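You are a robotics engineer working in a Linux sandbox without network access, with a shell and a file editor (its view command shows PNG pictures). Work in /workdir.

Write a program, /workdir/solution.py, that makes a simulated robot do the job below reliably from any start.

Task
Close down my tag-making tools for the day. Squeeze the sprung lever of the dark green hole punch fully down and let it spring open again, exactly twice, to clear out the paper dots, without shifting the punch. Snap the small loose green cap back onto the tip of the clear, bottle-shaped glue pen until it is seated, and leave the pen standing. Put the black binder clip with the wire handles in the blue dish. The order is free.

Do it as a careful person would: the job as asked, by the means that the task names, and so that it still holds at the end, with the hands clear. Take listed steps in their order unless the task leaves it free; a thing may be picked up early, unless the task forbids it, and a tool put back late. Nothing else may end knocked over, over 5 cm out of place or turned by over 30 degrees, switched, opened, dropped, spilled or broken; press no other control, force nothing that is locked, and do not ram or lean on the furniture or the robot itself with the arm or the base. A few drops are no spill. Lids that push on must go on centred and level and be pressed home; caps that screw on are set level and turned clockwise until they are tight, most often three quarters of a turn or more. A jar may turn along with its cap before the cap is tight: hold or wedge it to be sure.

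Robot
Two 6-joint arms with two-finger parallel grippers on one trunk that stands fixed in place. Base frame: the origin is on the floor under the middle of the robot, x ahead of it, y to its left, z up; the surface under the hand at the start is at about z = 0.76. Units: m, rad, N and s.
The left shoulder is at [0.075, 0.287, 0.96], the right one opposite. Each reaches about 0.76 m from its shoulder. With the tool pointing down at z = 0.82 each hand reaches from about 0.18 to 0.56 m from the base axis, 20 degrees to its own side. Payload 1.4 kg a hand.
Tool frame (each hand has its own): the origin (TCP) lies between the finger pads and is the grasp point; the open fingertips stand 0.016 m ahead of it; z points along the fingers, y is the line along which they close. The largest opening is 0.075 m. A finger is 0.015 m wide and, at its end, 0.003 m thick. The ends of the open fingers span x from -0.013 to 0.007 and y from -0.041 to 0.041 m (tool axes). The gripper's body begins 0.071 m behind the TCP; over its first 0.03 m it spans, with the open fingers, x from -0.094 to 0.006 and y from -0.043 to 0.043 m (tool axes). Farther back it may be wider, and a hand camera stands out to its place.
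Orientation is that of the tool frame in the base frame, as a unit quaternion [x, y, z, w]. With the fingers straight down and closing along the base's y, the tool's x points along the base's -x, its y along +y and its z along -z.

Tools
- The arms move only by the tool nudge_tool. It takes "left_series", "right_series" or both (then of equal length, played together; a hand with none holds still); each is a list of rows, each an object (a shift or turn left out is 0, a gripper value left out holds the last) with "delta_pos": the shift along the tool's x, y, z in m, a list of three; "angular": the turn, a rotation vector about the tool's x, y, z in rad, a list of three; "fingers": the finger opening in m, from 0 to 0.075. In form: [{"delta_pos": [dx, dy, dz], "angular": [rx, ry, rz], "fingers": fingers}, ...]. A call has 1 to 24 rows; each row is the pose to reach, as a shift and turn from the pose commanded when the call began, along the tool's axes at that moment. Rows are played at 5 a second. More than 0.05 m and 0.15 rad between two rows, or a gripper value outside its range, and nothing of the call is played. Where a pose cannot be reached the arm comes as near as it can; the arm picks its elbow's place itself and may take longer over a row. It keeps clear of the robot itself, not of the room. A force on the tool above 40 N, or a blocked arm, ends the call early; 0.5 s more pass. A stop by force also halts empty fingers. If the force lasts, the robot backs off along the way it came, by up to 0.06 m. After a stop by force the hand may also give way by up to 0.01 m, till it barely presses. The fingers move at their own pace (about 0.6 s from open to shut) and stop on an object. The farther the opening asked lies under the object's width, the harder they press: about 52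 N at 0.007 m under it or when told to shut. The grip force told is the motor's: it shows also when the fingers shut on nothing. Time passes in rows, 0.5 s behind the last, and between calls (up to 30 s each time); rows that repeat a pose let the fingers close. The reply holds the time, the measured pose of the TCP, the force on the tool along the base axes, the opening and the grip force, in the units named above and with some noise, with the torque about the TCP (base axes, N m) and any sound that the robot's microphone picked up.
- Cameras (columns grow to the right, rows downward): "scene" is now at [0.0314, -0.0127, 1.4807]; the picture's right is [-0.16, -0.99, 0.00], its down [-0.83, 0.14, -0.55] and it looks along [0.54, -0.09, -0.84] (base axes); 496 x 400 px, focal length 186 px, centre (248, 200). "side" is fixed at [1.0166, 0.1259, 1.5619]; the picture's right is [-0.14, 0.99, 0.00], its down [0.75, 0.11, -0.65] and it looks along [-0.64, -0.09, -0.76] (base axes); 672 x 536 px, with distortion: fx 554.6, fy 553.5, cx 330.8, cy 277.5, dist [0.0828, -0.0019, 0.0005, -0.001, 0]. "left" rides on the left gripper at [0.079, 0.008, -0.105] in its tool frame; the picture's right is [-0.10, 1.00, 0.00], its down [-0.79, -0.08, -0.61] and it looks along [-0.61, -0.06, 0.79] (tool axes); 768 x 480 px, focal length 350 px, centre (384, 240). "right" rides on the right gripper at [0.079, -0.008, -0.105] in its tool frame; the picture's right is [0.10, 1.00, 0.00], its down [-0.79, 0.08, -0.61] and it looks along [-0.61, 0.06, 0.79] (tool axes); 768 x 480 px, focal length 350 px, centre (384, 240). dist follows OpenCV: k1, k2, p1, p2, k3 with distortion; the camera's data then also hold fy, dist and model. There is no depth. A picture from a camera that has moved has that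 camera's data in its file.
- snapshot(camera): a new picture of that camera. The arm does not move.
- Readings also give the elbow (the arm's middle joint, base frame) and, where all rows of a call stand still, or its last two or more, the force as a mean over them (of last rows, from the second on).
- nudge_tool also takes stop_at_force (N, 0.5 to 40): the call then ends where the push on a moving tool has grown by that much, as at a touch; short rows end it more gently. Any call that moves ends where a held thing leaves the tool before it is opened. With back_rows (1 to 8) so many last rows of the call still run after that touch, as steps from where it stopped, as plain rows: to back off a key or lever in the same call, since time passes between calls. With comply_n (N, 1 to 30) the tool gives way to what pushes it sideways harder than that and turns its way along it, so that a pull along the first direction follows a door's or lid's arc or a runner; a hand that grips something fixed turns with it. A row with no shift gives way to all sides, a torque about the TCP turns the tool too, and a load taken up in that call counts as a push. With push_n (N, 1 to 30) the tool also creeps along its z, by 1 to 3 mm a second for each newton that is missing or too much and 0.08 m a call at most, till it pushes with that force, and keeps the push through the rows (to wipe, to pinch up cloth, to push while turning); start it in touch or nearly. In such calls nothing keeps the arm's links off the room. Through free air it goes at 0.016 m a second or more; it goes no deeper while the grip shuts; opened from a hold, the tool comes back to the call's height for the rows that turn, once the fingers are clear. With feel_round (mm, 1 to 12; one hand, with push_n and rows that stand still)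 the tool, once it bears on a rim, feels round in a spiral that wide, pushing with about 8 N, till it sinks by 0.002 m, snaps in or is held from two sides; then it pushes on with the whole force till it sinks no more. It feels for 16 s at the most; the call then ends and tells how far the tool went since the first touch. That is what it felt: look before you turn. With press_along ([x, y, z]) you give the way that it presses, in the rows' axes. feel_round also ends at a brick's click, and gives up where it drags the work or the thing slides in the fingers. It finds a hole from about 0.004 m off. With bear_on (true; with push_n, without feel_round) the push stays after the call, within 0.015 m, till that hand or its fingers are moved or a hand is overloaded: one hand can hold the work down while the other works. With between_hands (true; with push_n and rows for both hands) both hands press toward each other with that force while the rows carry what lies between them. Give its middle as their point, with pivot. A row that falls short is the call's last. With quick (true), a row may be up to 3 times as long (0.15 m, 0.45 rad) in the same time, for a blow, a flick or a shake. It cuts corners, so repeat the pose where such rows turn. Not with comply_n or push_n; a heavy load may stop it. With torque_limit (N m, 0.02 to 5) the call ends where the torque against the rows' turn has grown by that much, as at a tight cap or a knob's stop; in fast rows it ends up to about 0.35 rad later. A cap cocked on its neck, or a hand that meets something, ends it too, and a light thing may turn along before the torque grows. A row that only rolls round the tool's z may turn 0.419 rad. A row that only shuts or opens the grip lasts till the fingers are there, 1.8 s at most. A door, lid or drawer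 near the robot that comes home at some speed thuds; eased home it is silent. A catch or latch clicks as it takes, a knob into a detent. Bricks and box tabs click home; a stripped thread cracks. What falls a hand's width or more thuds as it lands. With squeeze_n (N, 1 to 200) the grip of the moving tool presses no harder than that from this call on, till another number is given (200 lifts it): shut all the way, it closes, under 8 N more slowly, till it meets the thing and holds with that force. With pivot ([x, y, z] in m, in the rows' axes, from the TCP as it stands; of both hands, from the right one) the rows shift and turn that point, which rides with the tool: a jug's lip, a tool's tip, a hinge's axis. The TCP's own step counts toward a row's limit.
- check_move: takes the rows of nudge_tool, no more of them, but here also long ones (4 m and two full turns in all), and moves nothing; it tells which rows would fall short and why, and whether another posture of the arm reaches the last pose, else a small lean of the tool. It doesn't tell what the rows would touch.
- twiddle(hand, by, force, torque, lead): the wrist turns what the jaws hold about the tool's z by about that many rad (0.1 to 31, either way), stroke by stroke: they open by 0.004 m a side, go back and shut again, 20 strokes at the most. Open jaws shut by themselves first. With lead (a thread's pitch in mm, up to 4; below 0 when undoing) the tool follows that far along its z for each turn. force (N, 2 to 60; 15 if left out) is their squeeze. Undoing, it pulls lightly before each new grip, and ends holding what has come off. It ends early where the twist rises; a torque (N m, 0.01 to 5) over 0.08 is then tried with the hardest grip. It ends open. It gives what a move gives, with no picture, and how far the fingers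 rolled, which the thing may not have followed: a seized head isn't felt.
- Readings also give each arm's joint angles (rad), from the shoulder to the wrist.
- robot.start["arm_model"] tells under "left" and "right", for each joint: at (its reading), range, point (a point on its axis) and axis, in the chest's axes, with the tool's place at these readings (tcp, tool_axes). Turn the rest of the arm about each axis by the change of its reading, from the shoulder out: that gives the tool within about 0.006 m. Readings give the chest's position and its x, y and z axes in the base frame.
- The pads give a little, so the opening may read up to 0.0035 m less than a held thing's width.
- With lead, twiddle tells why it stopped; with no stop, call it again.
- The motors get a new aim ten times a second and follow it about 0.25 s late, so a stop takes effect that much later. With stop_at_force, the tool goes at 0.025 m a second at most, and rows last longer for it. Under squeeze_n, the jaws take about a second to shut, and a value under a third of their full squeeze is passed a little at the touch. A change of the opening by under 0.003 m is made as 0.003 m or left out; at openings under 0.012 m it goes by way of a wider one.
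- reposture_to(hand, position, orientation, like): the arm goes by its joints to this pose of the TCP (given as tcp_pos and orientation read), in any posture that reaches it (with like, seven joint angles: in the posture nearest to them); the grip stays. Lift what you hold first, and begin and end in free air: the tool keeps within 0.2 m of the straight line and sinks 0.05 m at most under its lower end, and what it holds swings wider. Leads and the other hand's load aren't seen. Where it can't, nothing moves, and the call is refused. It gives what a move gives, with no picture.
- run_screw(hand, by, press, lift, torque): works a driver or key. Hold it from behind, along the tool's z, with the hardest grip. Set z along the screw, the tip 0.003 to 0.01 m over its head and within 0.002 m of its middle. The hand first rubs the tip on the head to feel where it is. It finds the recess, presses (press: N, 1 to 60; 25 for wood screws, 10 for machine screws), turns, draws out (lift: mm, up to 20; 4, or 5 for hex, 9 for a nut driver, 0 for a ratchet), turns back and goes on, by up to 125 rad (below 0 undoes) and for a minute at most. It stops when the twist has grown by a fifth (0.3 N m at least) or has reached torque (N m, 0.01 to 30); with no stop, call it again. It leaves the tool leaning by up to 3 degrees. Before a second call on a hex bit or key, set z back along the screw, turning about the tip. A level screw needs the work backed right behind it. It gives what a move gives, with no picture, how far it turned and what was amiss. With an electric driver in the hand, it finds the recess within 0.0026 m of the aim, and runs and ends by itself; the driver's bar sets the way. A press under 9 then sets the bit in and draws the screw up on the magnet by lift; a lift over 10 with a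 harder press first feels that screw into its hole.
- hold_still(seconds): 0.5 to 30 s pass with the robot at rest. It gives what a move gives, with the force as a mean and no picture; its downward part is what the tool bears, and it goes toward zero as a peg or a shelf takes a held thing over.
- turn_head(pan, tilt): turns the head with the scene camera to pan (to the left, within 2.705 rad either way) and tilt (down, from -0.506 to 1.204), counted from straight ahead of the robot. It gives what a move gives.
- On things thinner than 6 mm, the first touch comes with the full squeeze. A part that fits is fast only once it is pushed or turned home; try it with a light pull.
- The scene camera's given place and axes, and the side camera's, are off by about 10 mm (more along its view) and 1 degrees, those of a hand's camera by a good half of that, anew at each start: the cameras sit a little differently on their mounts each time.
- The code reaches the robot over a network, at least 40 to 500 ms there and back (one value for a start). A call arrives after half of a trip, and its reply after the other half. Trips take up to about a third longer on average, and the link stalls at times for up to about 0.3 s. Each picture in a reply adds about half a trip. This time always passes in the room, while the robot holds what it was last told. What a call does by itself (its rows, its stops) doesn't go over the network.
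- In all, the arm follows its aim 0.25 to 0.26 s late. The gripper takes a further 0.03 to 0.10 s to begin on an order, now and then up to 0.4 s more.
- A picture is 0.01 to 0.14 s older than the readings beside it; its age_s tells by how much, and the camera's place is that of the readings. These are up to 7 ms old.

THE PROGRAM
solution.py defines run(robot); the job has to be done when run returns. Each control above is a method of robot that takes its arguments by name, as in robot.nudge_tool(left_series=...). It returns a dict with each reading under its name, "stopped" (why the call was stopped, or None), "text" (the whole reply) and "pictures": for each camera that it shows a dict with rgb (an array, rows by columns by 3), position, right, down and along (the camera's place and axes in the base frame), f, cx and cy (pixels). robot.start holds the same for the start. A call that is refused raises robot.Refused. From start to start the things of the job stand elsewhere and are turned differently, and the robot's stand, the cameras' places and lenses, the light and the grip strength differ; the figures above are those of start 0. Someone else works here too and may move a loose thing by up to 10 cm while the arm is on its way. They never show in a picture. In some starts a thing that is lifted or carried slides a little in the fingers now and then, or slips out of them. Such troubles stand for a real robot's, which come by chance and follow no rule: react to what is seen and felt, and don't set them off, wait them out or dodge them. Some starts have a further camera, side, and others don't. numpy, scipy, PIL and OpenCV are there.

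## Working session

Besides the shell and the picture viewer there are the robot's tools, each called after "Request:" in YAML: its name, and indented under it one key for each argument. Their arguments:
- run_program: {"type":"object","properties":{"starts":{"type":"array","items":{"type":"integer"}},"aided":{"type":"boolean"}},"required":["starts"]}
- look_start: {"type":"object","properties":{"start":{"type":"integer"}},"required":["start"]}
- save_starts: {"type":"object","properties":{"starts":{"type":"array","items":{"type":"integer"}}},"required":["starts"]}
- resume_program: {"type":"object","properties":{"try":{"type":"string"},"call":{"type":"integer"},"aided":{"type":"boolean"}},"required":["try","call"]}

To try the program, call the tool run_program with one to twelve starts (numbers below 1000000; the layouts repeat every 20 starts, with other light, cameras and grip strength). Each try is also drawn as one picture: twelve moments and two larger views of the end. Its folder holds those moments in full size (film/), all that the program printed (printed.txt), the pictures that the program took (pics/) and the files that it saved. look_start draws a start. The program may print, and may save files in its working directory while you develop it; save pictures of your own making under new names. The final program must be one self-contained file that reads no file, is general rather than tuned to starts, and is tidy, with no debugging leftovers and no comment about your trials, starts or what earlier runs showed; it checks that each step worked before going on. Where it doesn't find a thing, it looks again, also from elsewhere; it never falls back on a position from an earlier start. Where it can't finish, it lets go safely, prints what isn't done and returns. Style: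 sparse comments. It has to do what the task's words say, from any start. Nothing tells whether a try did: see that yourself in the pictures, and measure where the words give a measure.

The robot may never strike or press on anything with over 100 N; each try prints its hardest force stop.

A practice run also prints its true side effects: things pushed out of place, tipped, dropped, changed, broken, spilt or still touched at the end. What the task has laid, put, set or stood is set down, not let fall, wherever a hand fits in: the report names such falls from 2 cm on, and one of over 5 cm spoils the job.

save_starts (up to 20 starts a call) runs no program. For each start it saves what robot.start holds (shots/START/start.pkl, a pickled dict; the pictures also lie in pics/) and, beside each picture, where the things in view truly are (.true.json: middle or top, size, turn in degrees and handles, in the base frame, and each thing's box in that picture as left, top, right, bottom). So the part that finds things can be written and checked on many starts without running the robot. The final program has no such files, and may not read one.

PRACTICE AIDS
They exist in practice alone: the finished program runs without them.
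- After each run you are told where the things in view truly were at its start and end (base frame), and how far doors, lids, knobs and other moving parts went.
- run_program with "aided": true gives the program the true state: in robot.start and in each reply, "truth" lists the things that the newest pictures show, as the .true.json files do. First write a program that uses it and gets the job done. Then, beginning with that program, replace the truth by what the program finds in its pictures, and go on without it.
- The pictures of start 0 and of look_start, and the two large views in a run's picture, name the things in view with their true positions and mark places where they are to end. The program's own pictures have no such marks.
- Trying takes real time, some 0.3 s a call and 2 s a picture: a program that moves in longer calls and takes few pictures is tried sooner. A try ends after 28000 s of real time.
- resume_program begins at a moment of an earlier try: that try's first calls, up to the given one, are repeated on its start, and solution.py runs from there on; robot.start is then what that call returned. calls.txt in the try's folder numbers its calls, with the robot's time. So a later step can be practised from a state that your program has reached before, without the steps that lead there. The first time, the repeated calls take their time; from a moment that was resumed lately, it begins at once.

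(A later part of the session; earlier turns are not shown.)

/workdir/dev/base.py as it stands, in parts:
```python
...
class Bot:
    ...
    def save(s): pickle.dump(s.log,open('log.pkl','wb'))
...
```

View /workdir/v/end.png

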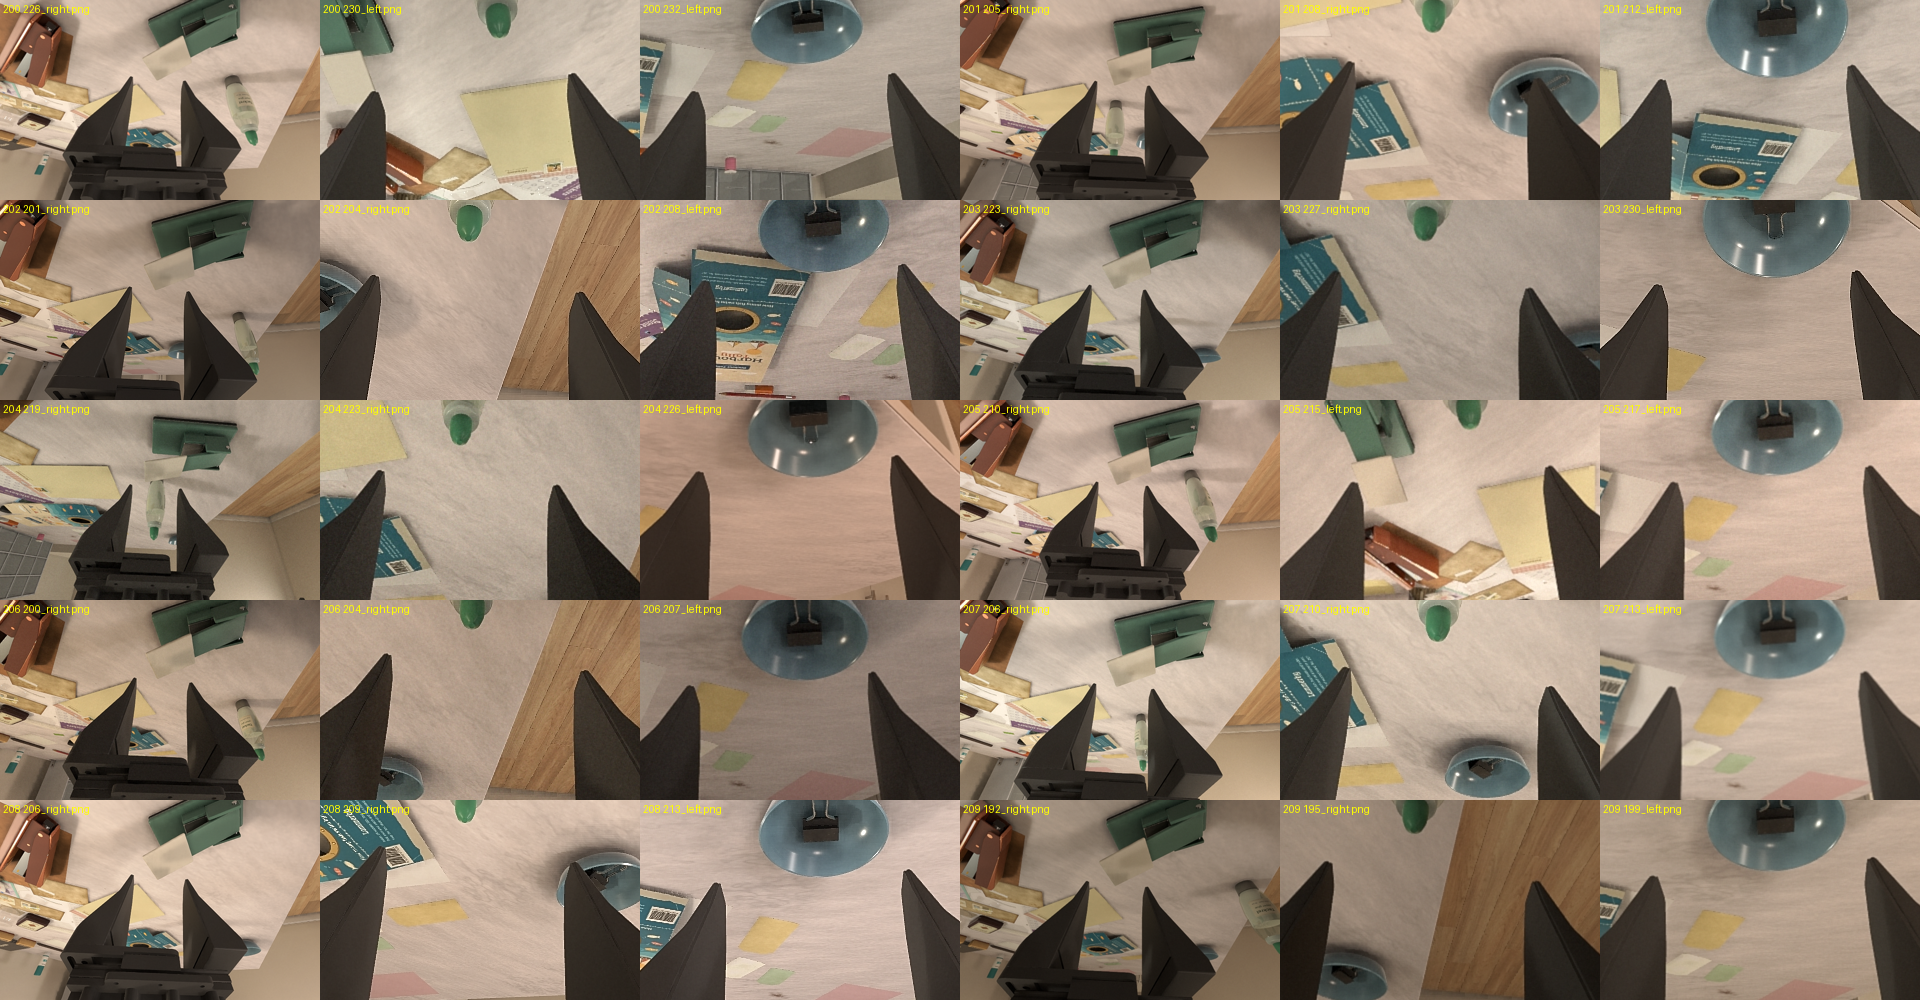

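Request:
run_program:
  starts: [210,211,212,213,214,215,216,217,218,219]

```text
start 210: the program ran to its end; ended at 372 s after 225 calls; force stops 0; side effects: glue pen tipped; glue pen was pushed out of place; picture: runs/037_start210/film.png
truly, at the start (base frame, m): punch lever middle [0.333, -0.191, 0.81], turned to -0.0 degrees (shut 0.0, open 22.0); glue pen middle [0.525, 0.03, 0.817], turned -136.0 degrees; binder clip middle [0.573, 0.057, 0.768], turned 51.0 degrees; blue sorting dish middle [0.595, 0.177, 0.776], turned -57.0 degrees; strip of white gauze middle [0.223, -0.477, 0.761], its own corners [[0.257, -0.412, 0.761], [0.16, -0.521, 0.76], [0.187, -0.544, 0.76], [0.283, -0.434, 0.762]], 96% lying open; rose-gold stapler middle [0.437, -0.382, 0.774], turned -32.0 degrees; staple magazine middle [0.444, -0.373, 0.774], turned to -0.0 degrees (shut 0.0, open 4.0); pale yellow card middle [0.456, -0.495, 0.76], turned -141.0 degrees; art brush middle [0.35, -0.612, 0.765], turned -45.0 degrees; stapler arm middle [0.461, -0.359, 0.774], turned to -0.0 degrees (shut 0.0, open 7.0); cap of the glue pen middle [0.481, -0.014, 0.769], turned -135.0 degrees; brown kraft card middle [0.475, -0.388, 0.76], turned -101.0 degrees; cut-out tea card middle [0.488, -0.555, 0.764], turned -149.0 degrees; narrow dust flap of the white box middle [0.553, -0.515, 0.81], turned to -0.0 degrees (shut 155.0, open 0.0); one-hole punch middle [0.322, -0.18, 0.78], turned -135.0 degrees; open white scrap box middle [0.513, -0.565, 0.782], turned -139.0 degrees
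truly, at the end (base frame, m): punch lever middle [0.333, -0.191, 0.81], turned to -0.0 degrees (shut 0.0, open 22.0); glue pen middle [0.587, -0.007, 0.774], turned -113.0 degrees; binder clip middle [0.573, 0.057, 0.768], turned 51.0 degrees; blue sorting dish middle [0.595, 0.177, 0.776], turned -57.0 degrees; strip of white gauze middle [0.223, -0.477, 0.761], its own corners [[0.257, -0.412, 0.761], [0.16, -0.521, 0.76], [0.187, -0.544, 0.76], [0.283, -0.434, 0.762]], 96% lying open; rose-gold stapler middle [0.437, -0.382, 0.774], turned -32.0 degrees; art brush middle [0.35, -0.612, 0.765], turned -45.0 degrees; staple magazine middle [0.444, -0.373, 0.774], turned to -0.0 degrees (shut 0.0, open 4.0); pale yellow card middle [0.456, -0.495, 0.76], turned -141.0 degrees; stapler arm middle [0.461, -0.359, 0.774], turned to -0.0 degrees (shut 0.0, open 7.0); brown kraft card middle [0.475, -0.388, 0.76], turned -101.0 degrees; cut-out tea card middle [0.488, -0.555, 0.764], turned -149.0 degrees; open white scrap box middle [0.513, -0.565, 0.782], turned -139.0 degrees; narrow dust flap of the white box middle [0.553, -0.515, 0.81], turned to -0.0 degrees (shut 155.0, open 0.0); piece of inked corrugated board middle [0.55, -0.486, 0.762], turned -135.0 degrees; strip of peeled liner middle [0.546, -0.496, 0.764], turned -152.0 degrees
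truly, parts that move: punch lever turns from 0 (shut) to 22 (open) degrees: -0 at the start, -0 to 22 on the way, -0 at the end; staple magazine turns from 0 (shut) to 4 (open) degrees: -0 at the start, -0 to -0 on the way, -0 at the end; stapler arm turns from 0 (shut) to 7 (open) degrees: -0 at the start, -0 to -0 on the way, -0 at the end; narrow dust flap of the white box turns from 155 (shut) to 0 (open) degrees: -0 at the start, -0 to -0 on the way, -0 at the end; barcode flap of the game carton turns from -5 (shut) to 150 (open) degrees: -0 at the start, -0 to -0 on the way, -0 at the end; blue side tab of the game carton turns from -5 (shut) to 150 (open) degrees: -0 at the start, -0 to -0 on the way, -0 at the end
Not done: capping the glue pen (the cap is nowhere to be seen).
Not done: putting the clip in the dish (no hand can get at the clip).

start 211: the program ran to its end; ended at 301 s after 179 calls; force stops 0; side effects: none; picture: runs/037_start211/film.png
truly, at the start (base frame, m): punch lever middle [0.333, -0.191, 0.81], turned to -0.0 degrees (shut 0.0, open 22.0); glue pen middle [0.484, -0.078, 0.817], turned -177.0 degrees; binder clip middle [0.452, 0.066, 0.768], turned -134.0 degrees; blue sorting dish middle [0.532, 0.134, 0.776], turned 154.0 degrees; one-hole punch middle [0.322, -0.18, 0.78], turned -135.0 degrees; cap of the glue pen middle [0.481, -0.014, 0.769], turned -135.0 degrees; stapler arm middle [0.461, -0.359, 0.774], turned to -0.0 degrees (shut 0.0, open 7.0); staple magazine middle [0.444, -0.373, 0.774], turned to -0.0 degrees (shut 0.0, open 4.0); rose-gold stapler middle [0.437, -0.382, 0.774], turned -32.0 degrees; cream hang card with a checked header middle [0.582, -0.235, 0.762], turned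 -130.0 degrees; brown kraft card middle [0.475, -0.388, 0.76], turned -101.0 degrees; plain white card middle [0.608, -0.244, 0.76], turned -142.0 degrees; aged tan card middle [0.547, -0.356, 0.761], turned -180.0 degrees; strip of tape backing middle [0.555, -0.381, 0.762], its own corners [[0.557, -0.366, 0.763], [0.546, -0.392, 0.762], [0.552, -0.396, 0.762], [0.564, -0.368, 0.763]], 100% lying open; blue side tab of the game carton middle [0.662, -0.139, 0.772], turned to -0.0 degrees (shut -5.0, open 150.0); windmill postage stamp middle [0.658, -0.266, 0.762], turned -131.0 degrees
truly, at the end (base frame, m): punch lever middle [0.333, -0.191, 0.81], turned to -0.0 degrees (shut 0.0, open 22.0); glue pen middle [0.486, -0.08, 0.817], turned -176.0 degrees; binder clip middle [0.536, 0.131, 0.772], turned -108.0 degrees; blue sorting dish middle [0.532, 0.134, 0.776], turned 154.0 degrees; strip of white gauze middle [0.223, -0.477, 0.761], its own corners [[0.257, -0.412, 0.761], [0.16, -0.521, 0.76], [0.187, -0.544, 0.76], [0.283, -0.434, 0.762]], 96% lying open; art brush middle [0.35, -0.612, 0.765], turned -45.0 degrees; rose-gold stapler middle [0.437, -0.382, 0.774], turned -32.0 degrees; staple magazine middle [0.444, -0.373, 0.774], turned to -0.0 degrees (shut 0.0, open 4.0); pale yellow card middle [0.456, -0.495, 0.76], turned -141.0 degrees; stapler arm middle [0.461, -0.359, 0.774], turned to -0.0 degrees (shut 0.0, open 7.0); brown kraft card middle [0.475, -0.388, 0.76], turned -101.0 degrees; cut-out tea card middle [0.488, -0.555, 0.764], turned -149.0 degrees; open white scrap box middle [0.513, -0.565, 0.782], turned -139.0 degrees; narrow dust flap of the white box middle [0.553, -0.515, 0.81], turned to -0.0 degrees (shut 155.0, open 0.0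); one-hole punch middle [0.322, -0.18, 0.78], turned -134.0 degrees; piece of inked corrugated board middle [0.55, -0.486, 0.762], turned -135.0 degrees
truly, parts that move: punch lever turns from 0 (shut) to 22 (open) degrees: -0 at the start, -0 to 22 on the way, -0 at the end; stapler arm turns from 0 (shut) to 7 (open) degrees: -0 at the start, -0 to -0 on the way, -0 at the end; staple magazine turns from 0 (shut) to 4 (open) degrees: -0 at the start, -0 to -0 on the way, -0 at the end; blue side tab of the game carton turns from -5 (shut) to 150 (open) degrees: -0 at the start, -0 to -0 on the way, -0 at the end; narrow dust flap of the white box turns from 155 (shut) to 0 (open) degrees: -0 at the start, -0 to -0 on the way, -0 at the end; barcode flap of the game carton turns from -5 (shut) to 150 (open) degrees: -0 at the start, -0 to -0 on the way, -0 at the end

start 212: the program ran to its end; ended at 274 s after 183 calls; force stops 0; side effects: none; picture: runs/037_start212/film.png
truly, at the start (base frame, m): punch lever middle [0.262, -0.191, 0.81], turned to -0.0 degrees (shut 0.0, open 22.0); glue pen middle [0.347, -0.17, 0.817], turned 0.0 degrees; binder clip middle [0.546, 0.045, 0.768], turned -134.0 degrees; blue sorting dish middle [0.537, 0.198, 0.776], turned -37.0 degrees; one-hole punch middle [0.251, -0.18, 0.78], turned -135.0 degrees; cap of the glue pen middle [0.41, -0.014, 0.769], turned -135.0 degrees; stapler arm middle [0.39, -0.359, 0.774], turned to -0.0 degrees (shut 0.0, open 7.0); staple magazine middle [0.373, -0.373, 0.774], turned to -0.0 degrees (shut 0.0, open 4.0); rose-gold stapler middle [0.366, -0.382, 0.774], turned -32.0 degrees; cream hang card with a checked header middle [0.511, -0.235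, 0.762], turned -130.0 degrees; brown kraft card middle [0.404, -0.388, 0.76], turned -101.0 degrees; plain white card middle [0.538, -0.244, 0.76], turned -142.0 degrees; aged tan card middle [0.477, -0.356, 0.761], turned -180.0 degrees; strip of tape backing middle [0.485, -0.381, 0.762], its own corners [[0.486, -0.366, 0.763], [0.475, -0.392, 0.762], [0.482, -0.396, 0.762], [0.493, -0.368, 0.763]], 100% lying open; blue side tab of the game carton middle [0.591, -0.14, 0.772], turned to -0.0 degrees (shut -5.0, open 150.0); windmill postage stamp middle [0.587, -0.266, 0.762], turned -131.0 degrees
truly, at the end (base frame, m): punch lever middle [0.262, -0.191, 0.81], turned to -0.0 degrees (shut 0.0, open 22.0); glue pen middle [0.349, -0.172, 0.817], turned 0.0 degrees; binder clip middle [0.54, 0.196, 0.772], turned -102.0 degrees; blue sorting dish middle [0.537, 0.198, 0.776], turned -37.0 degrees; rose-gold stapler middle [0.366, -0.382, 0.774], turned -32.0 degrees; pale yellow card middle [0.385, -0.495, 0.76], turned -141.0 degrees; staple magazine middle [0.373, -0.373, 0.774], turned to -0.0 degrees (shut 0.0, open 4.0); art brush middle [0.279, -0.612, 0.765], turned -45.0 degrees; stapler arm middle [0.39, -0.359, 0.774], turned to -0.0 degrees (shut 0.0, open 7.0); brown kraft card middle [0.404, -0.388, 0.76], turned -101.0 degrees; cut-out tea card middle [0.417, -0.555, 0.764], turned -149.0 degrees; narrow dust flap of the white box middle [0.482, -0.515, 0.81], turned to -0.0 degrees (shut 155.0, open 0.0); open white scrap box middle [0.442, -0.565, 0.782], turned -139.0 degrees; cap of the craft glue middle [0.539, -0.539, 0.884], turned 177.0 degrees; piece of inked corrugated board middle [0.479, -0.486, 0.762], turned -135.0 degrees; strip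 of peeled liner middle [0.475, -0.496, 0.764], turned -152.0 degrees
truly, parts that move: punch lever turns from 0 (shut) to 22 (open) degrees: -0 at the start, -0 to 22 on the way, -0 at the end; stapler arm turns from 0 (shut) to 7 (open) degrees: -0 at the start, -0 to -0 on the way, -0 at the end; staple magazine turns from 0 (shut) to 4 (open) degrees: -0 at the start, -0 to -0 on the way, -0 at the end; blue side tab of the game carton turns from -5 (shut) to 150 (open) degrees: -0 at the start, -0 to -0 on the way, -0 at the end; narrow dust flap of the white box turns from 155 (shut) to 0 (open) degrees: -0 at the start, -0 to -0 on the way, -0 at the end; barcode flap of the game carton turns from -5 (shut) to 150 (open) degrees: -0 at the start, -0 to -0 on the way, -0 at the end

start 213: the program ran to its end; ended at 263 s after 169 calls; force stops 0; side effects: none; picture: runs/037_start213/film.png
truly, at the start (base frame, m): punch lever middle [0.297, -0.226, 0.81], turned to -0.0 degrees (shut 0.0, open 22.0); glue pen middle [0.385, -0.194, 0.817], turned 170.0 degrees; binder clip middle [0.503, 0.148, 0.768], turned -91.0 degrees; blue sorting dish middle [0.643, 0.127, 0.776], turned 49.0 degrees; one-hole punch middle [0.286, -0.216, 0.78], turned -135.0 degrees; cap of the glue pen middle [0.445, -0.049, 0.769], turned -135.0 degrees; stapler arm middle [0.426, -0.394, 0.774], turned to -0.0 degrees (shut 0.0, open 7.0); staple magazine middle [0.408, -0.408, 0.774], turned to -0.0 degrees (shut 0.0, open 4.0); rose-gold stapler middle [0.402, -0.417, 0.774], turned -32.0 degrees; brown kraft card middle [0.439, -0.424, 0.76], turned -101.0 degrees; cream hang card with a checked header middle [0.547, -0.27, 0.762], turned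 -130.0 degrees; aged tan card middle [0.512, -0.391, 0.761], turned -180.0 degrees; plain white card middle [0.573, -0.279, 0.76], turned -142.0 degrees; strip of tape backing middle [0.52, -0.416, 0.762], its own corners [[0.522, -0.402, 0.763], [0.51, -0.427, 0.762], [0.517, -0.432, 0.762], [0.528, -0.404, 0.763]], 100% lying open; blue side tab of the game carton middle [0.626, -0.175, 0.772], turned to -0.0 degrees (shut -5.0, open 150.0)
truly, at the end (base frame, m): punch lever middle [0.298, -0.226, 0.81], turned to -0.0 degrees (shut 0.0, open 22.0); glue pen middle [0.385, -0.195, 0.817], turned 171.0 degrees; binder clip middle [0.646, 0.124, 0.772], turned -106.0 degrees; blue sorting dish middle [0.643, 0.127, 0.776], turned 49.0 degrees; strip of white gauze middle [0.187, -0.513, 0.761], its own corners [[0.221, -0.447, 0.761], [0.124, -0.556, 0.76], [0.152, -0.579, 0.76], [0.248, -0.469, 0.762]], 96% lying open; rose-gold stapler middle [0.402, -0.417, 0.774], turned -32.0 degrees; staple magazine middle [0.408, -0.408, 0.774], turned to -0.0 degrees (shut 0.0, open 4.0); pale yellow card middle [0.421, -0.531, 0.76], turned -141.0 degrees; stapler arm middle [0.426, -0.394, 0.774], turned to -0.0 degrees (shut 0.0, open 7.0); art brush middle [0.315, -0.647, 0.765], turned -45.0 degrees; brown kraft card middle [0.439, -0.424, 0.76], turned -101.0 degrees; cut-out tea card middle [0.452, -0.59, 0.764], turned -149.0 degrees; narrow dust flap of the white box middle [0.518, -0.551, 0.81], turned to -0.0 degrees (shut 155.0, open 0.0); open white scrap box middle [0.477, -0.601, 0.782], turned -139.0 degrees; cap of the glue pen middle [0.385, -0.195, 0.87], turned -149.0 degrees; piece of inked corrugated board middle [0.515, -0.522, 0.762], turned -135.0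 degrees
truly, parts that move: punch lever turns from 0 (shut) to 22 (open) degrees: -0 at the start, -0 to 22 on the way, -0 at the end; stapler arm turns from 0 (shut) to 7 (open) degrees: -0 at the start, -0 to -0 on the way, -0 at the end; staple magazine turns from 0 (shut) to 4 (open) degrees: -0 at the start, -0 to -0 on the way, -0 at the end; blue side tab of the game carton turns from -5 (shut) to 150 (open) degrees: -0 at the start, -0 to -0 on the way, -0 at the end; narrow dust flap of the white box turns from 155 (shut) to 0 (open) degrees: -0 at the start, -0 to -0 on the way, -0 at the end; barcode flap of the game carton turns from -5 (shut) to 150 (open) degrees: -0 at the start, -0 to -0 on the way, -0 at the end

start 214: the program ran to its end; ended at 256 s after 179 calls; force stops 0; side effects: none; picture: runs/037_start214/film.png
truly, at the start (base frame, m): punch lever middle [0.333, -0.12, 0.81], turned to -0.0 degrees (shut 0.0, open 22.0); glue pen middle [0.557, 0.014, 0.817], turned -157.0 degrees; binder clip middle [0.409, 0.108, 0.768], turned -82.0 degrees; blue sorting dish middle [0.566, 0.215, 0.776], turned -118.0 degrees; one-hole punch middle [0.322, -0.11, 0.78], turned -135.0 degrees; cap of the glue pen middle [0.481, 0.057, 0.769], turned -135.0 degrees; staple magazine middle [0.444, -0.302, 0.774], turned to -0.0 degrees (shut 0.0, open 4.0); stapler arm middle [0.461, -0.288, 0.774], turned to -0.0 degrees (shut 0.0, open 7.0); rose-gold stapler middle [0.437, -0.311, 0.774], turned -32.0 degrees; brown kraft card middle [0.475, -0.318, 0.76], turned -101.0 degrees; cream hang card with a checked header middle [0.582, -0.164, 0.762], turned -130.0 degrees; strip of white gauze middle [0.223, -0.407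, 0.761], its own corners [[0.257, -0.341, 0.761], [0.16, -0.45, 0.76], [0.187, -0.473, 0.76], [0.283, -0.363, 0.762]], 96% lying open; aged tan card middle [0.547, -0.285, 0.761], turned -180.0 degrees; plain white card middle [0.608, -0.173, 0.76], turned -142.0 degrees; strip of tape backing middle [0.555, -0.31, 0.762], its own corners [[0.557, -0.296, 0.763], [0.546, -0.321, 0.762], [0.552, -0.326, 0.762], [0.564, -0.298, 0.763]], 100% lying open
truly, at the end (base frame, m): punch lever middle [0.333, -0.12, 0.81], turned to -0.0 degrees (shut 0.0, open 22.0); glue pen middle [0.56, 0.014, 0.817], turned -157.0 degrees; binder clip middle [0.568, 0.215, 0.772], turned -100.0 degrees; blue sorting dish middle [0.566, 0.215, 0.776], turned -118.0 degrees; strip of white gauze middle [0.223, -0.407, 0.761], its own corners [[0.257, -0.341, 0.761], [0.16, -0.45, 0.76], [0.187, -0.473, 0.76], [0.283, -0.363, 0.762]], 96% lying open; art brush middle [0.35, -0.541, 0.765], turned -45.0 degrees; pale yellow card middle [0.456, -0.424, 0.76], turned -141.0 degrees; rose-gold stapler middle [0.437, -0.311, 0.774], turned -32.0 degrees; cut-out tea card middle [0.488, -0.484, 0.764], turned -149.0 degrees; open white scrap box middle [0.513, -0.495, 0.782], turned -139.0 degrees; staple magazine middle [0.444, -0.302, 0.774], turned to -0.0 degrees (shut 0.0, open 4.0); narrow dust flap of the white box middle [0.553, -0.444, 0.81], turned to -0.0 degrees (shut 155.0, open 0.0); cut-out ticket card middle [0.525, -0.524, 0.764], turned -123.0 degrees; stapler arm middle [0.461, -0.288, 0.774], turned to -0.0 degrees (shut 0.0, open 7.0); brown kraft card middle [0.475, -0.318, 0.76], turned -101.0 degrees; strip of peeled liner middle [0.546, -0.426, 0.764], turned -152.0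 degrees
truly, parts that move: punch lever turns from 0 (shut) to 22 (open) degrees: -0 at the start, -0 to 22 on the way, -0 at the end; staple magazine turns from 0 (shut) to 4 (open) degrees: -0 at the start, -0 to -0 on the way, -0 at the end; stapler arm turns from 0 (shut) to 7 (open) degrees: -0 at the start, -0 to -0 on the way, -0 at the end; narrow dust flap of the white box turns from 155 (shut) to 0 (open) degrees: -0 at the start, -0 to -0 on the way, -0 at the end; blue side tab of the game carton turns from -5 (shut) to 150 (open) degrees: -0 at the start, -0 to -0 on the way, -0 at the end; barcode flap of the game carton turns from -5 (shut) to 150 (open) degrees: -0 at the start, -0 to -0 on the way, -0 at the end

start 215: the program ran to its end; ended at 312 s after 170 calls; force stops 0; side effects: none; picture: runs/037_start215/film.png
truly, at the start (base frame, m): punch lever middle [0.57, -0.15, 0.81], turned to -0.0 degrees (shut 0.0, open 22.0); glue pen middle [0.42, -0.022, 0.817], turned 6.0 degrees; binder clip middle [0.451, 0.147, 0.768], turned 57.0 degrees; blue sorting dish middle [0.623, 0.196, 0.776], turned -10.0 degrees; cap of the glue pen middle [0.55, 0.08, 0.769], turned -90.0 degrees
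truly, at the end (base frame, m): punch lever middle [0.572, -0.15, 0.81], turned to -0.0 degrees (shut 0.0, open 22.0); glue pen middle [0.42, -0.022, 0.817], turned 5.0 degrees; binder clip middle [0.616, 0.195, 0.772], turned 78.0 degrees; blue sorting dish middle [0.623, 0.196, 0.776], turned -10.0 degrees
truly, parts that move: punch lever turns from 0 (shut) to 22 (open) degrees: -0 at the start, -0 to 22 on the way, -0 at the end; blue side tab of the game carton turns from -5 (shut) to 150 (open) degrees: -0 at the start, -0 to -0 on the way, -0 at the end; barcode flap of the game carton turns from -5 (shut) to 150 (open) degrees: -0 at the start, -0 to -0 on the way, -0 at the end; stapler arm turns from 0 (shut) to 7 (open) degrees: -0 at the start, -0 to -0 on the way, -0 at the end; staple magazine turns from 0 (shut) to 4 (open) degrees: -0 at the start, -0 to -0 on the way, -0 at the end

start 216: the program ran to its end; ended at 298 s after 192 calls; force stops 0; side effects: none; picture: runs/037_start216/film.png
truly, at the start (base frame, m): punch lever middle [0.297, -0.156, 0.81], turned to -0.0 degrees (shut 0.0, open 22.0); glue pen middle [0.324, -0.02, 0.817], turned 78.0 degrees; binder clip middle [0.575, 0.052, 0.768], turned 49.0 degrees; blue sorting dish middle [0.489, 0.164, 0.776], turned -103.0 degrees; one-hole punch middle [0.286, -0.145, 0.78], turned -135.0 degrees; cap of the glue pen middle [0.445, 0.021, 0.769], turned -135.0 degrees; stapler arm middle [0.426, -0.324, 0.774], turned to -0.0 degrees (shut 0.0, open 7.0); staple magazine middle [0.408, -0.338, 0.774], turned to -0.0 degrees (shut 0.0, open 4.0); rose-gold stapler middle [0.402, -0.347, 0.774], turned -32.0 degrees; brown kraft card middle [0.439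, -0.353, 0.76], turned -101.0 degrees; cream hang card with a checked header middle [0.547, -0.199, 0.762], turned -130.0 degrees; aged tan card middle [0.512, -0.32, 0.761], turned -180.0 degrees; plain white card middle [0.573, -0.209, 0.76], turned -142.0 degrees; strip of tape backing middle [0.52, -0.346, 0.762], its own corners [[0.522, -0.331, 0.763], [0.51, -0.357, 0.762], [0.517, -0.361, 0.762], [0.528, -0.333, 0.763]], 100% lying open; strip of white gauze middle [0.187, -0.442, 0.761], its own corners [[0.221, -0.377, 0.761], [0.124, -0.485, 0.76], [0.152, -0.509, 0.76], [0.248, -0.398, 0.762]], 96% lying open; blue side tab of the game carton middle [0.626, -0.104, 0.772], turned to -0.0 degrees (shut -5.0, open 150.0)
truly, at the end (base frame, m): punch lever middle [0.298, -0.155, 0.81], turned to -0.0 degrees (shut 0.0, open 22.0); glue pen middle [0.324, -0.02, 0.817], turned 78.0 degrees; binder clip middle [0.481, 0.165, 0.774], turned 72.0 degrees; blue sorting dish middle [0.489, 0.164, 0.776], turned -103.0 degrees; strip of white gauze middle [0.187, -0.442, 0.761], its own corners [[0.221, -0.377, 0.761], [0.124, -0.485, 0.76], [0.152, -0.509, 0.76], [0.248, -0.398, 0.762]], 96% lying open; art brush middle [0.315, -0.576, 0.765], turned -45.0 degrees; pale yellow card middle [0.421, -0.46, 0.76], turned -141.0 degrees; rose-gold stapler middle [0.402, -0.347, 0.774], turned -32.0 degrees; cut-out tea card middle [0.452, -0.519, 0.764], turned -149.0 degrees; staple magazine middle [0.408, -0.338, 0.774], turned to -0.0 degrees (shut 0.0, open 4.0); open white scrap box middle [0.477, -0.53, 0.782], turned -139.0 degrees; stapler arm middle [0.426, -0.324, 0.774], turned to -0.0 degrees (shut 0.0, open 7.0); narrow dust flap of the white box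 middle [0.518, -0.48, 0.81], turned to -0.0 degrees (shut 155.0, open 0.0); brown kraft card middle [0.439, -0.353, 0.76], turned -101.0 degrees; cut-out ticket card middle [0.49, -0.56, 0.764], turned -123.0 degrees; strip of peeled liner middle [0.51, -0.461, 0.764], turned -152.0 degrees
truly, parts that move: punch lever turns from 0 (shut) to 22 (open) degrees: -0 at the start, -0 to 22 on the way, -0 at the end; stapler arm turns from 0 (shut) to 7 (open) degrees: -0 at the start, -0 to -0 on the way, -0 at the end; staple magazine turns from 0 (shut) to 4 (open) degrees: -0 at the start, -0 to -0 on the way, -0 at the end; blue side tab of the game carton turns from -5 (shut) to 150 (open) degrees: -0 at the start, -0 to -0 on the way, -0 at the end; narrow dust flap of the white box turns from 155 (shut) to 0 (open) degrees: -0 at the start, -0 to -0 on the way, -0 at the end; barcode flap of the game carton turns from -5 (shut) to 150 (open) degrees: -0 at the start, -0 to -0 on the way, -0 at the end

start 217: the program ran to its end; ended at 338 s after 178 calls; force stops 0; side effects: none; picture: runs/037_start217/film.png
truly, at the start (base frame, m): punch lever middle [0.297, -0.085, 0.81], turned to -0.0 degrees (shut 0.0, open 22.0); glue pen middle [0.365, 0.067, 0.817], turned -97.0 degrees; binder clip middle [0.644, 0.193, 0.768], turned 85.0 degrees; blue sorting dish middle [0.545, 0.284, 0.776], turned -149.0 degrees; art brush middle [0.315, -0.506, 0.765], turned -45.0 degrees; strip of white gauze middle [0.187, -0.371, 0.761], its own corners [[0.221, -0.306, 0.761], [0.124, -0.415, 0.76], [0.152, -0.438, 0.76], [0.248, -0.328, 0.762]], 96% lying open; pale yellow card middle [0.421, -0.389, 0.76], turned -141.0 degrees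; rose-gold stapler middle [0.402, -0.276, 0.774], turned -32.0 degrees; cut-out tea card middle [0.452, -0.449, 0.764], turned -149.0 degrees; staple magazine middle [0.408, -0.267, 0.774], turned to -0.0 degrees (shut 0.0, open 4.0); open white scrap box middle [0.477, -0.459, 0.782], turned -139.0 degrees; narrow dust flap of the white box middle [0.518, -0.409, 0.81], turned to -0.0 degrees (shut 155.0, open 0.0); stapler arm middle [0.426, -0.253, 0.774], turned to -0.0 degrees (shut 0.0, open 7.0); brown kraft card middle [0.439, -0.282, 0.76], turned -101.0 degrees; cap of the craft glue middle [0.574, -0.433, 0.884], turned 177.0 degrees; cut-out ticket card middle [0.49, -0.489, 0.764], turned -123.0 degrees
truly, at the end (base frame, m): punch lever middle [0.298, -0.084, 0.81], turned to -0.0 degrees (shut 0.0, open 22.0); glue pen middle [0.365, 0.066, 0.817], turned -97.0 degrees; binder clip middle [0.538, 0.283, 0.772], turned 87.0 degrees; blue sorting dish middle [0.545, 0.284, 0.776], turned -149.0 degrees; art brush middle [0.315, -0.506, 0.765], turned -45.0 degrees; strip of white gauze middle [0.187, -0.371, 0.761], its own corners [[0.221, -0.306, 0.761], [0.124, -0.415, 0.76], [0.152, -0.438, 0.76], [0.248, -0.328, 0.762]], 96% lying open; pale yellow card middle [0.421, -0.389, 0.76], turned -141.0 degrees; cut-out tea card middle [0.452, -0.449, 0.764], turned -149.0 degrees; open white scrap box middle [0.477, -0.459, 0.782], turned -139.0 degrees; rose-gold stapler middle [0.402, -0.276, 0.774], turned -32.0 degrees; cut-out ticket card middle [0.49, -0.489, 0.764], turned -123.0 degrees; narrow dust flap of the white box middle [0.518, -0.409, 0.81], turned to -0.0 degrees (shut 155.0, open 0.0); staple magazine middle [0.408, -0.267, 0.774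], turned to -0.0 degrees (shut 0.0, open 4.0); cap of the craft glue middle [0.574, -0.433, 0.884], turned 177.0 degrees; strip of peeled liner middle [0.51, -0.39, 0.764], turned -152.0 degrees; brown kraft card middle [0.439, -0.282, 0.76], turned -101.0 degrees
truly, parts that move: punch lever turns from 0 (shut) to 22 (open) degrees: -0 at the start, -0 to 22 on the way, -0 at the end; staple magazine turns from 0 (shut) to 4 (open) degrees: -0 at the start, -0 to -0 on the way, -0 at the end; narrow dust flap of the white box turns from 155 (shut) to 0 (open) degrees: -0 at the start, -0 to -0 on the way, -0 at the end; stapler arm turns from 0 (shut) to 7 (open) degrees: -0 at the start, -0 to -0 on the way, -0 at the end; blue side tab of the game carton turns from -5 (shut) to 150 (open) degrees: -0 at the start, -0 to -0 on the way, -0 at the end; barcode flap of the game carton turns from -5 (shut) to 150 (open) degrees: -0 at the start, -0 to -0 on the way, -0 at the end

start 218: the program ran to its end; ended at 298 s after 212 calls; force stops 0; side effects: none; picture: runs/037_start218/film.png
truly, at the start (base frame, m): punch lever middle [0.297, -0.085, 0.81], turned to -0.0 degrees (shut 0.0, open 22.0); glue pen middle [0.455, 0.021, 0.817], turned -166.0 degrees; binder clip middle [0.39, 0.163, 0.768], turned -33.0 degrees; blue sorting dish middle [0.666, 0.378, 0.776], turned -180.0 degrees; one-hole punch middle [0.286, -0.074, 0.78], turned -135.0 degrees; cap of the glue pen middle [0.445, 0.092, 0.769], turned -135.0 degrees; staple magazine middle [0.408, -0.267, 0.774], turned to -0.0 degrees (shut 0.0, open 4.0); stapler arm middle [0.426, -0.253, 0.774], turned to -0.0 degrees (shut 0.0, open 7.0); rose-gold stapler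 middle [0.402, -0.276, 0.774], turned -32.0 degrees; brown kraft card middle [0.439, -0.282, 0.76], turned -101.0 degrees; cream hang card with a checked header middle [0.547, -0.128, 0.762], turned -130.0 degrees; aged tan card middle [0.512, -0.25, 0.761], turned -180.0 degrees; plain white card middle [0.573, -0.138, 0.76], turned -142.0 degrees; strip of tape backing middle [0.52, -0.275, 0.762], its own corners [[0.522, -0.26, 0.763], [0.51, -0.286, 0.762], [0.517, -0.29, 0.762], [0.528, -0.262, 0.763]], 100% lying open; pale yellow card middle [0.421, -0.389, 0.76], turned -141.0 degrees; blue side tab of the game carton middle [0.626, -0.033, 0.772], turned to -0.0 degrees (shut -5.0, open 150.0)
truly, at the end (base frame, m): punch lever middle [0.298, -0.084, 0.81], turned to -0.0 degrees (shut 0.0, open 22.0); glue pen middle [0.455, 0.02, 0.817], turned -166.0 degrees; binder clip middle [0.672, 0.375, 0.772], turned -83.0 degrees; blue sorting dish middle [0.666, 0.378, 0.776], turned -180.0 degrees; art brush middle [0.315, -0.506, 0.765], turned -45.0 degrees; pale yellow card middle [0.421, -0.389, 0.76], turned -141.0 degrees; cut-out tea card middle [0.452, -0.449, 0.764], turned -149.0 degrees; open white scrap box middle [0.477, -0.459, 0.782], turned -139.0 degrees; cut-out ticket card middle [0.49, -0.489, 0.764], turned -123.0 degrees; rose-gold stapler middle [0.402, -0.276, 0.774], turned -32.0 degrees; narrow dust flap of the white box middle [0.518, -0.409, 0.81], turned to -0.0 degrees (shut 155.0, open 0.0); staple magazine middle [0.408, -0.267, 0.774], turned to -0.0 degrees (shut 0.0, open 4.0); cap of the craft glue middle [0.574, -0.433, 0.884], turned 177.0 degrees; strip of peeled liner middle [0.51, -0.39, 0.764], turned -152.0 degrees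; piece of inked corrugated board middle [0.515, -0.38, 0.762], turned -135.0 degrees; brown kraft card middle [0.439, -0.282, 0.76], turned -101.0 degrees
truly, parts that move: punch lever turns from 0 (shut) to 22 (open) degrees: -0 at the start, -0 to 22 on the way, -0 at the end; staple magazine turns from 0 (shut) to 4 (open) degrees: -0 at the start, -0 to -0 on the way, -0 at the end; stapler arm turns from 0 (shut) to 7 (open) degrees: -0 at the start, -0 to -0 on the way, -0 at the end; blue side tab of the game carton turns from -5 (shut) to 150 (open) degrees: -0 at the start, -0 to -0 on the way, -0 at the end; narrow dust flap of the white box turns from 155 (shut) to 0 (open) degrees: -0 at the start, -0 to -0 on the way, -0 at the end; barcode flap of the game carton turns from -5 (shut) to 150 (open) degrees: -0 at the start, -0 to -0 on the way, -0 at the end

start 219: the program ran to its end; ended at 286 s after 178 calls; force stops 0; side effects: none; picture: runs/037_start219/film.png
truly, at the start (base frame, m): punch lever middle [0.333, -0.191, 0.81], turned to -0.0 degrees (shut 0.0, open 22.0); glue pen middle [0.462, -0.144, 0.817], turned 3.0 degrees; binder clip middle [0.526, 0.082, 0.768], turned 74.0 degrees; blue sorting dish middle [0.614, 0.158, 0.776], turned 48.0 degrees; one-hole punch middle [0.322, -0.18, 0.78], turned -135.0 degrees; stapler arm middle [0.461, -0.359, 0.774], turned to -0.0 degrees (shut 0.0, open 7.0); staple magazine middle [0.444, -0.373, 0.774], turned to -0.0 degrees (shut 0.0, open 4.0); rose-gold stapler middle [0.437, -0.382, 0.774], turned -32.0 degrees; brown kraft card middle [0.475, -0.388, 0.76], turned -101.0 degrees; cap of the glue pen middle [0.481, -0.014, 0.769], turned -135.0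 degrees; aged tan card middle [0.547, -0.356, 0.761], turned -180.0 degrees; cream hang card with a checked header middle [0.582, -0.235, 0.762], turned -130.0 degrees; strip of tape backing middle [0.555, -0.381, 0.762], its own corners [[0.557, -0.366, 0.763], [0.546, -0.392, 0.762], [0.552, -0.396, 0.762], [0.564, -0.368, 0.763]], 100% lying open; plain white card middle [0.608, -0.244, 0.76], turned -142.0 degrees; pale yellow card middle [0.456, -0.495, 0.76], turned -141.0 degrees; thin torn strip middle [0.596, -0.383, 0.76], its own corners [[0.601, -0.36, 0.76], [0.582, -0.402, 0.76], [0.585, -0.405, 0.76], [0.601, -0.384, 0.76]], 100% lying open
truly, at the end (base frame, m): punch lever middle [0.333, -0.191, 0.81], turned to -0.0 degrees (shut 0.0, open 22.0); glue pen middle [0.462, -0.143, 0.817], turned 3.0 degrees; binder clip middle [0.606, 0.159, 0.772], turned 76.0 degrees; blue sorting dish middle [0.613, 0.158, 0.776], turned 48.0 degrees; strip of white gauze middle [0.223, -0.477, 0.761], its own corners [[0.257, -0.412, 0.761], [0.16, -0.521, 0.76], [0.187, -0.544, 0.76], [0.283, -0.434, 0.762]], 96% lying open; art brush middle [0.35, -0.612, 0.765], turned -45.0 degrees; rose-gold stapler middle [0.437, -0.382, 0.774], turned -32.0 degrees; staple magazine middle [0.444, -0.373, 0.774], turned to -0.0 degrees (shut 0.0, open 4.0); pale yellow card middle [0.456, -0.495, 0.76], turned -141.0 degrees; stapler arm middle [0.461, -0.359, 0.774], turned to -0.0 degrees (shut 0.0, open 7.0); brown kraft card middle [0.475, -0.388, 0.76], turned -101.0 degrees; cut-out tea card middle [0.488, -0.555, 0.764], turned -149.0 degrees; open white scrap box middle [0.512, -0.565, 0.782], turned -139.0 degrees; narrow dust flap of the white box middle [0.553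, -0.515, 0.81], turned to -0.0 degrees (shut 155.0, open 0.0); piece of inked corrugated board middle [0.55, -0.486, 0.762], turned -135.0 degrees; strip of peeled liner middle [0.545, -0.497, 0.764], turned -152.0 degrees
truly, parts that move: punch lever turns from 0 (shut) to 22 (open) degrees: -0 at the start, -0 to 22 on the way, -0 at the end; stapler arm turns from 0 (shut) to 7 (open) degrees: -0 at the start, -0 to -0 on the way, -0 at the end; staple magazine turns from 0 (shut) to 4 (open) degrees: -0 at the start, -0 to -0 on the way, -0 at the end; narrow dust flap of the white box turns from 155 (shut) to 0 (open) degrees: -0 at the start, -0 to -0 on the way, -0 at the end; barcode flap of the game carton turns from -5 (shut) to 150 (open) degrees: -0 at the start, -0 to -0 on the way, -0 at the end; blue side tab of the game carton turns from -5 (shut) to 150 (open) degrees: -0 at the start, -0 to -0 on the way, -0 at the end
```

```bash
cd /workdir && ls runs/037_start210/pics/*.png | xargs -n1 basename | tr '\n' ' '; echo; grep -n snapshot runs/037_start210/calls.txt | awk '{print $1,$2}' | tr '\n' ' '; cat > dev/picsheet.py <<'E'
import sys, glob, os
from PIL import Image, ImageDraw
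d, a, b = sys.argv[1], int(sys.argv[2]), int(sys.argv[3])
pics = sorted(glob.glob(f'runs/{d}/pics/*.png'))[a:b]
W, H, cols = 480, 300, 4
sheet = Image.new('RGB', (W * cols, H * ((len(pics) + cols - 1) // cols)))
for i, f in enumerate(pics):
    t = Image.open(f).convert('RGB').resize((W, H))
    ImageDraw.Draw(t).text((3, 3), os.path.basename(f), fill=(255, 255, 0))
    sheet.paste(t, ((i % cols) * W, (i // cols) * H))
sheet.save('v/a.png')
E
python3 dev/picsheet.py 037_start210 19 35
```

```text
000_left.png 000_right.png 000_scene.png 000_side.png 003_left.png 006_left.png 008_left.png 011_left.png 013_left.png 016_left.png 018_left.png 021_left.png 025_right.png 027_right.png 030_right.png 032_right.png 035_right.png 037_right.png 040_right.png 042_right.png 055_right.png 060_right.png 062_right.png 065_right.png 068_right.png 080_right.png 113_left.png 120_left.png 124_left.png 126_left.png 128_left.png 141_left.png 143_left.png 146_left.png 152_right.png 154_right.png 178_right.png 205_right.png 210_left.png 212_left.png 214_left.png 217_left.png 219_left.png 221_left.png 223_left.png 225_left.png 227_left.png 230_left.png 232_left.png 235_right.png 237_right.png 240_right.png 242_right.png 244_right.png 246_right.png 248_right.png 250_right.png 254_left.png 256_left.png 258_left.png 
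3:3 5.0 5:5 7.5 7:7 10.4 9:9 13.2 11:11 15.9 13:13 19.2 15:15 21.7 17:17 24.5 20:20 32.2 22:22 35.5 24:24 38.8 26:26 42.1 28:28 45.3 30:30 48.6 32:32 51.3 34:34 54.8 45:45 88.0 49:49 95.2 51:51 98.0 53:53 100.3 56:56 105.5 66:66 117.7 93:93 157.8 100:100 163.9 103:103 167.3 105:105 170.2 107:107 172.4 118:118 191.4 120:120 194.9 122:122 198.4 127:127 209.9 129:129 212.5 151:151 241.1 176:176 273.1 180:180 283.7 182:182 287.0 184:184 290.4 186:186 294.2 188:188 297.1 190:190 300.1 192:192 302.8 194:194 305.3 196:196 308.9 198:198 311.4 200:200 314.4 203:203 324.1 205:205 327.1 207:207 330.4 209:209 333.1 211:211 335.6 213:213 339.3 215:215 342.2 217:217 345.3 220:220 358.9 222:222 362.4 224:224 365.7 
```

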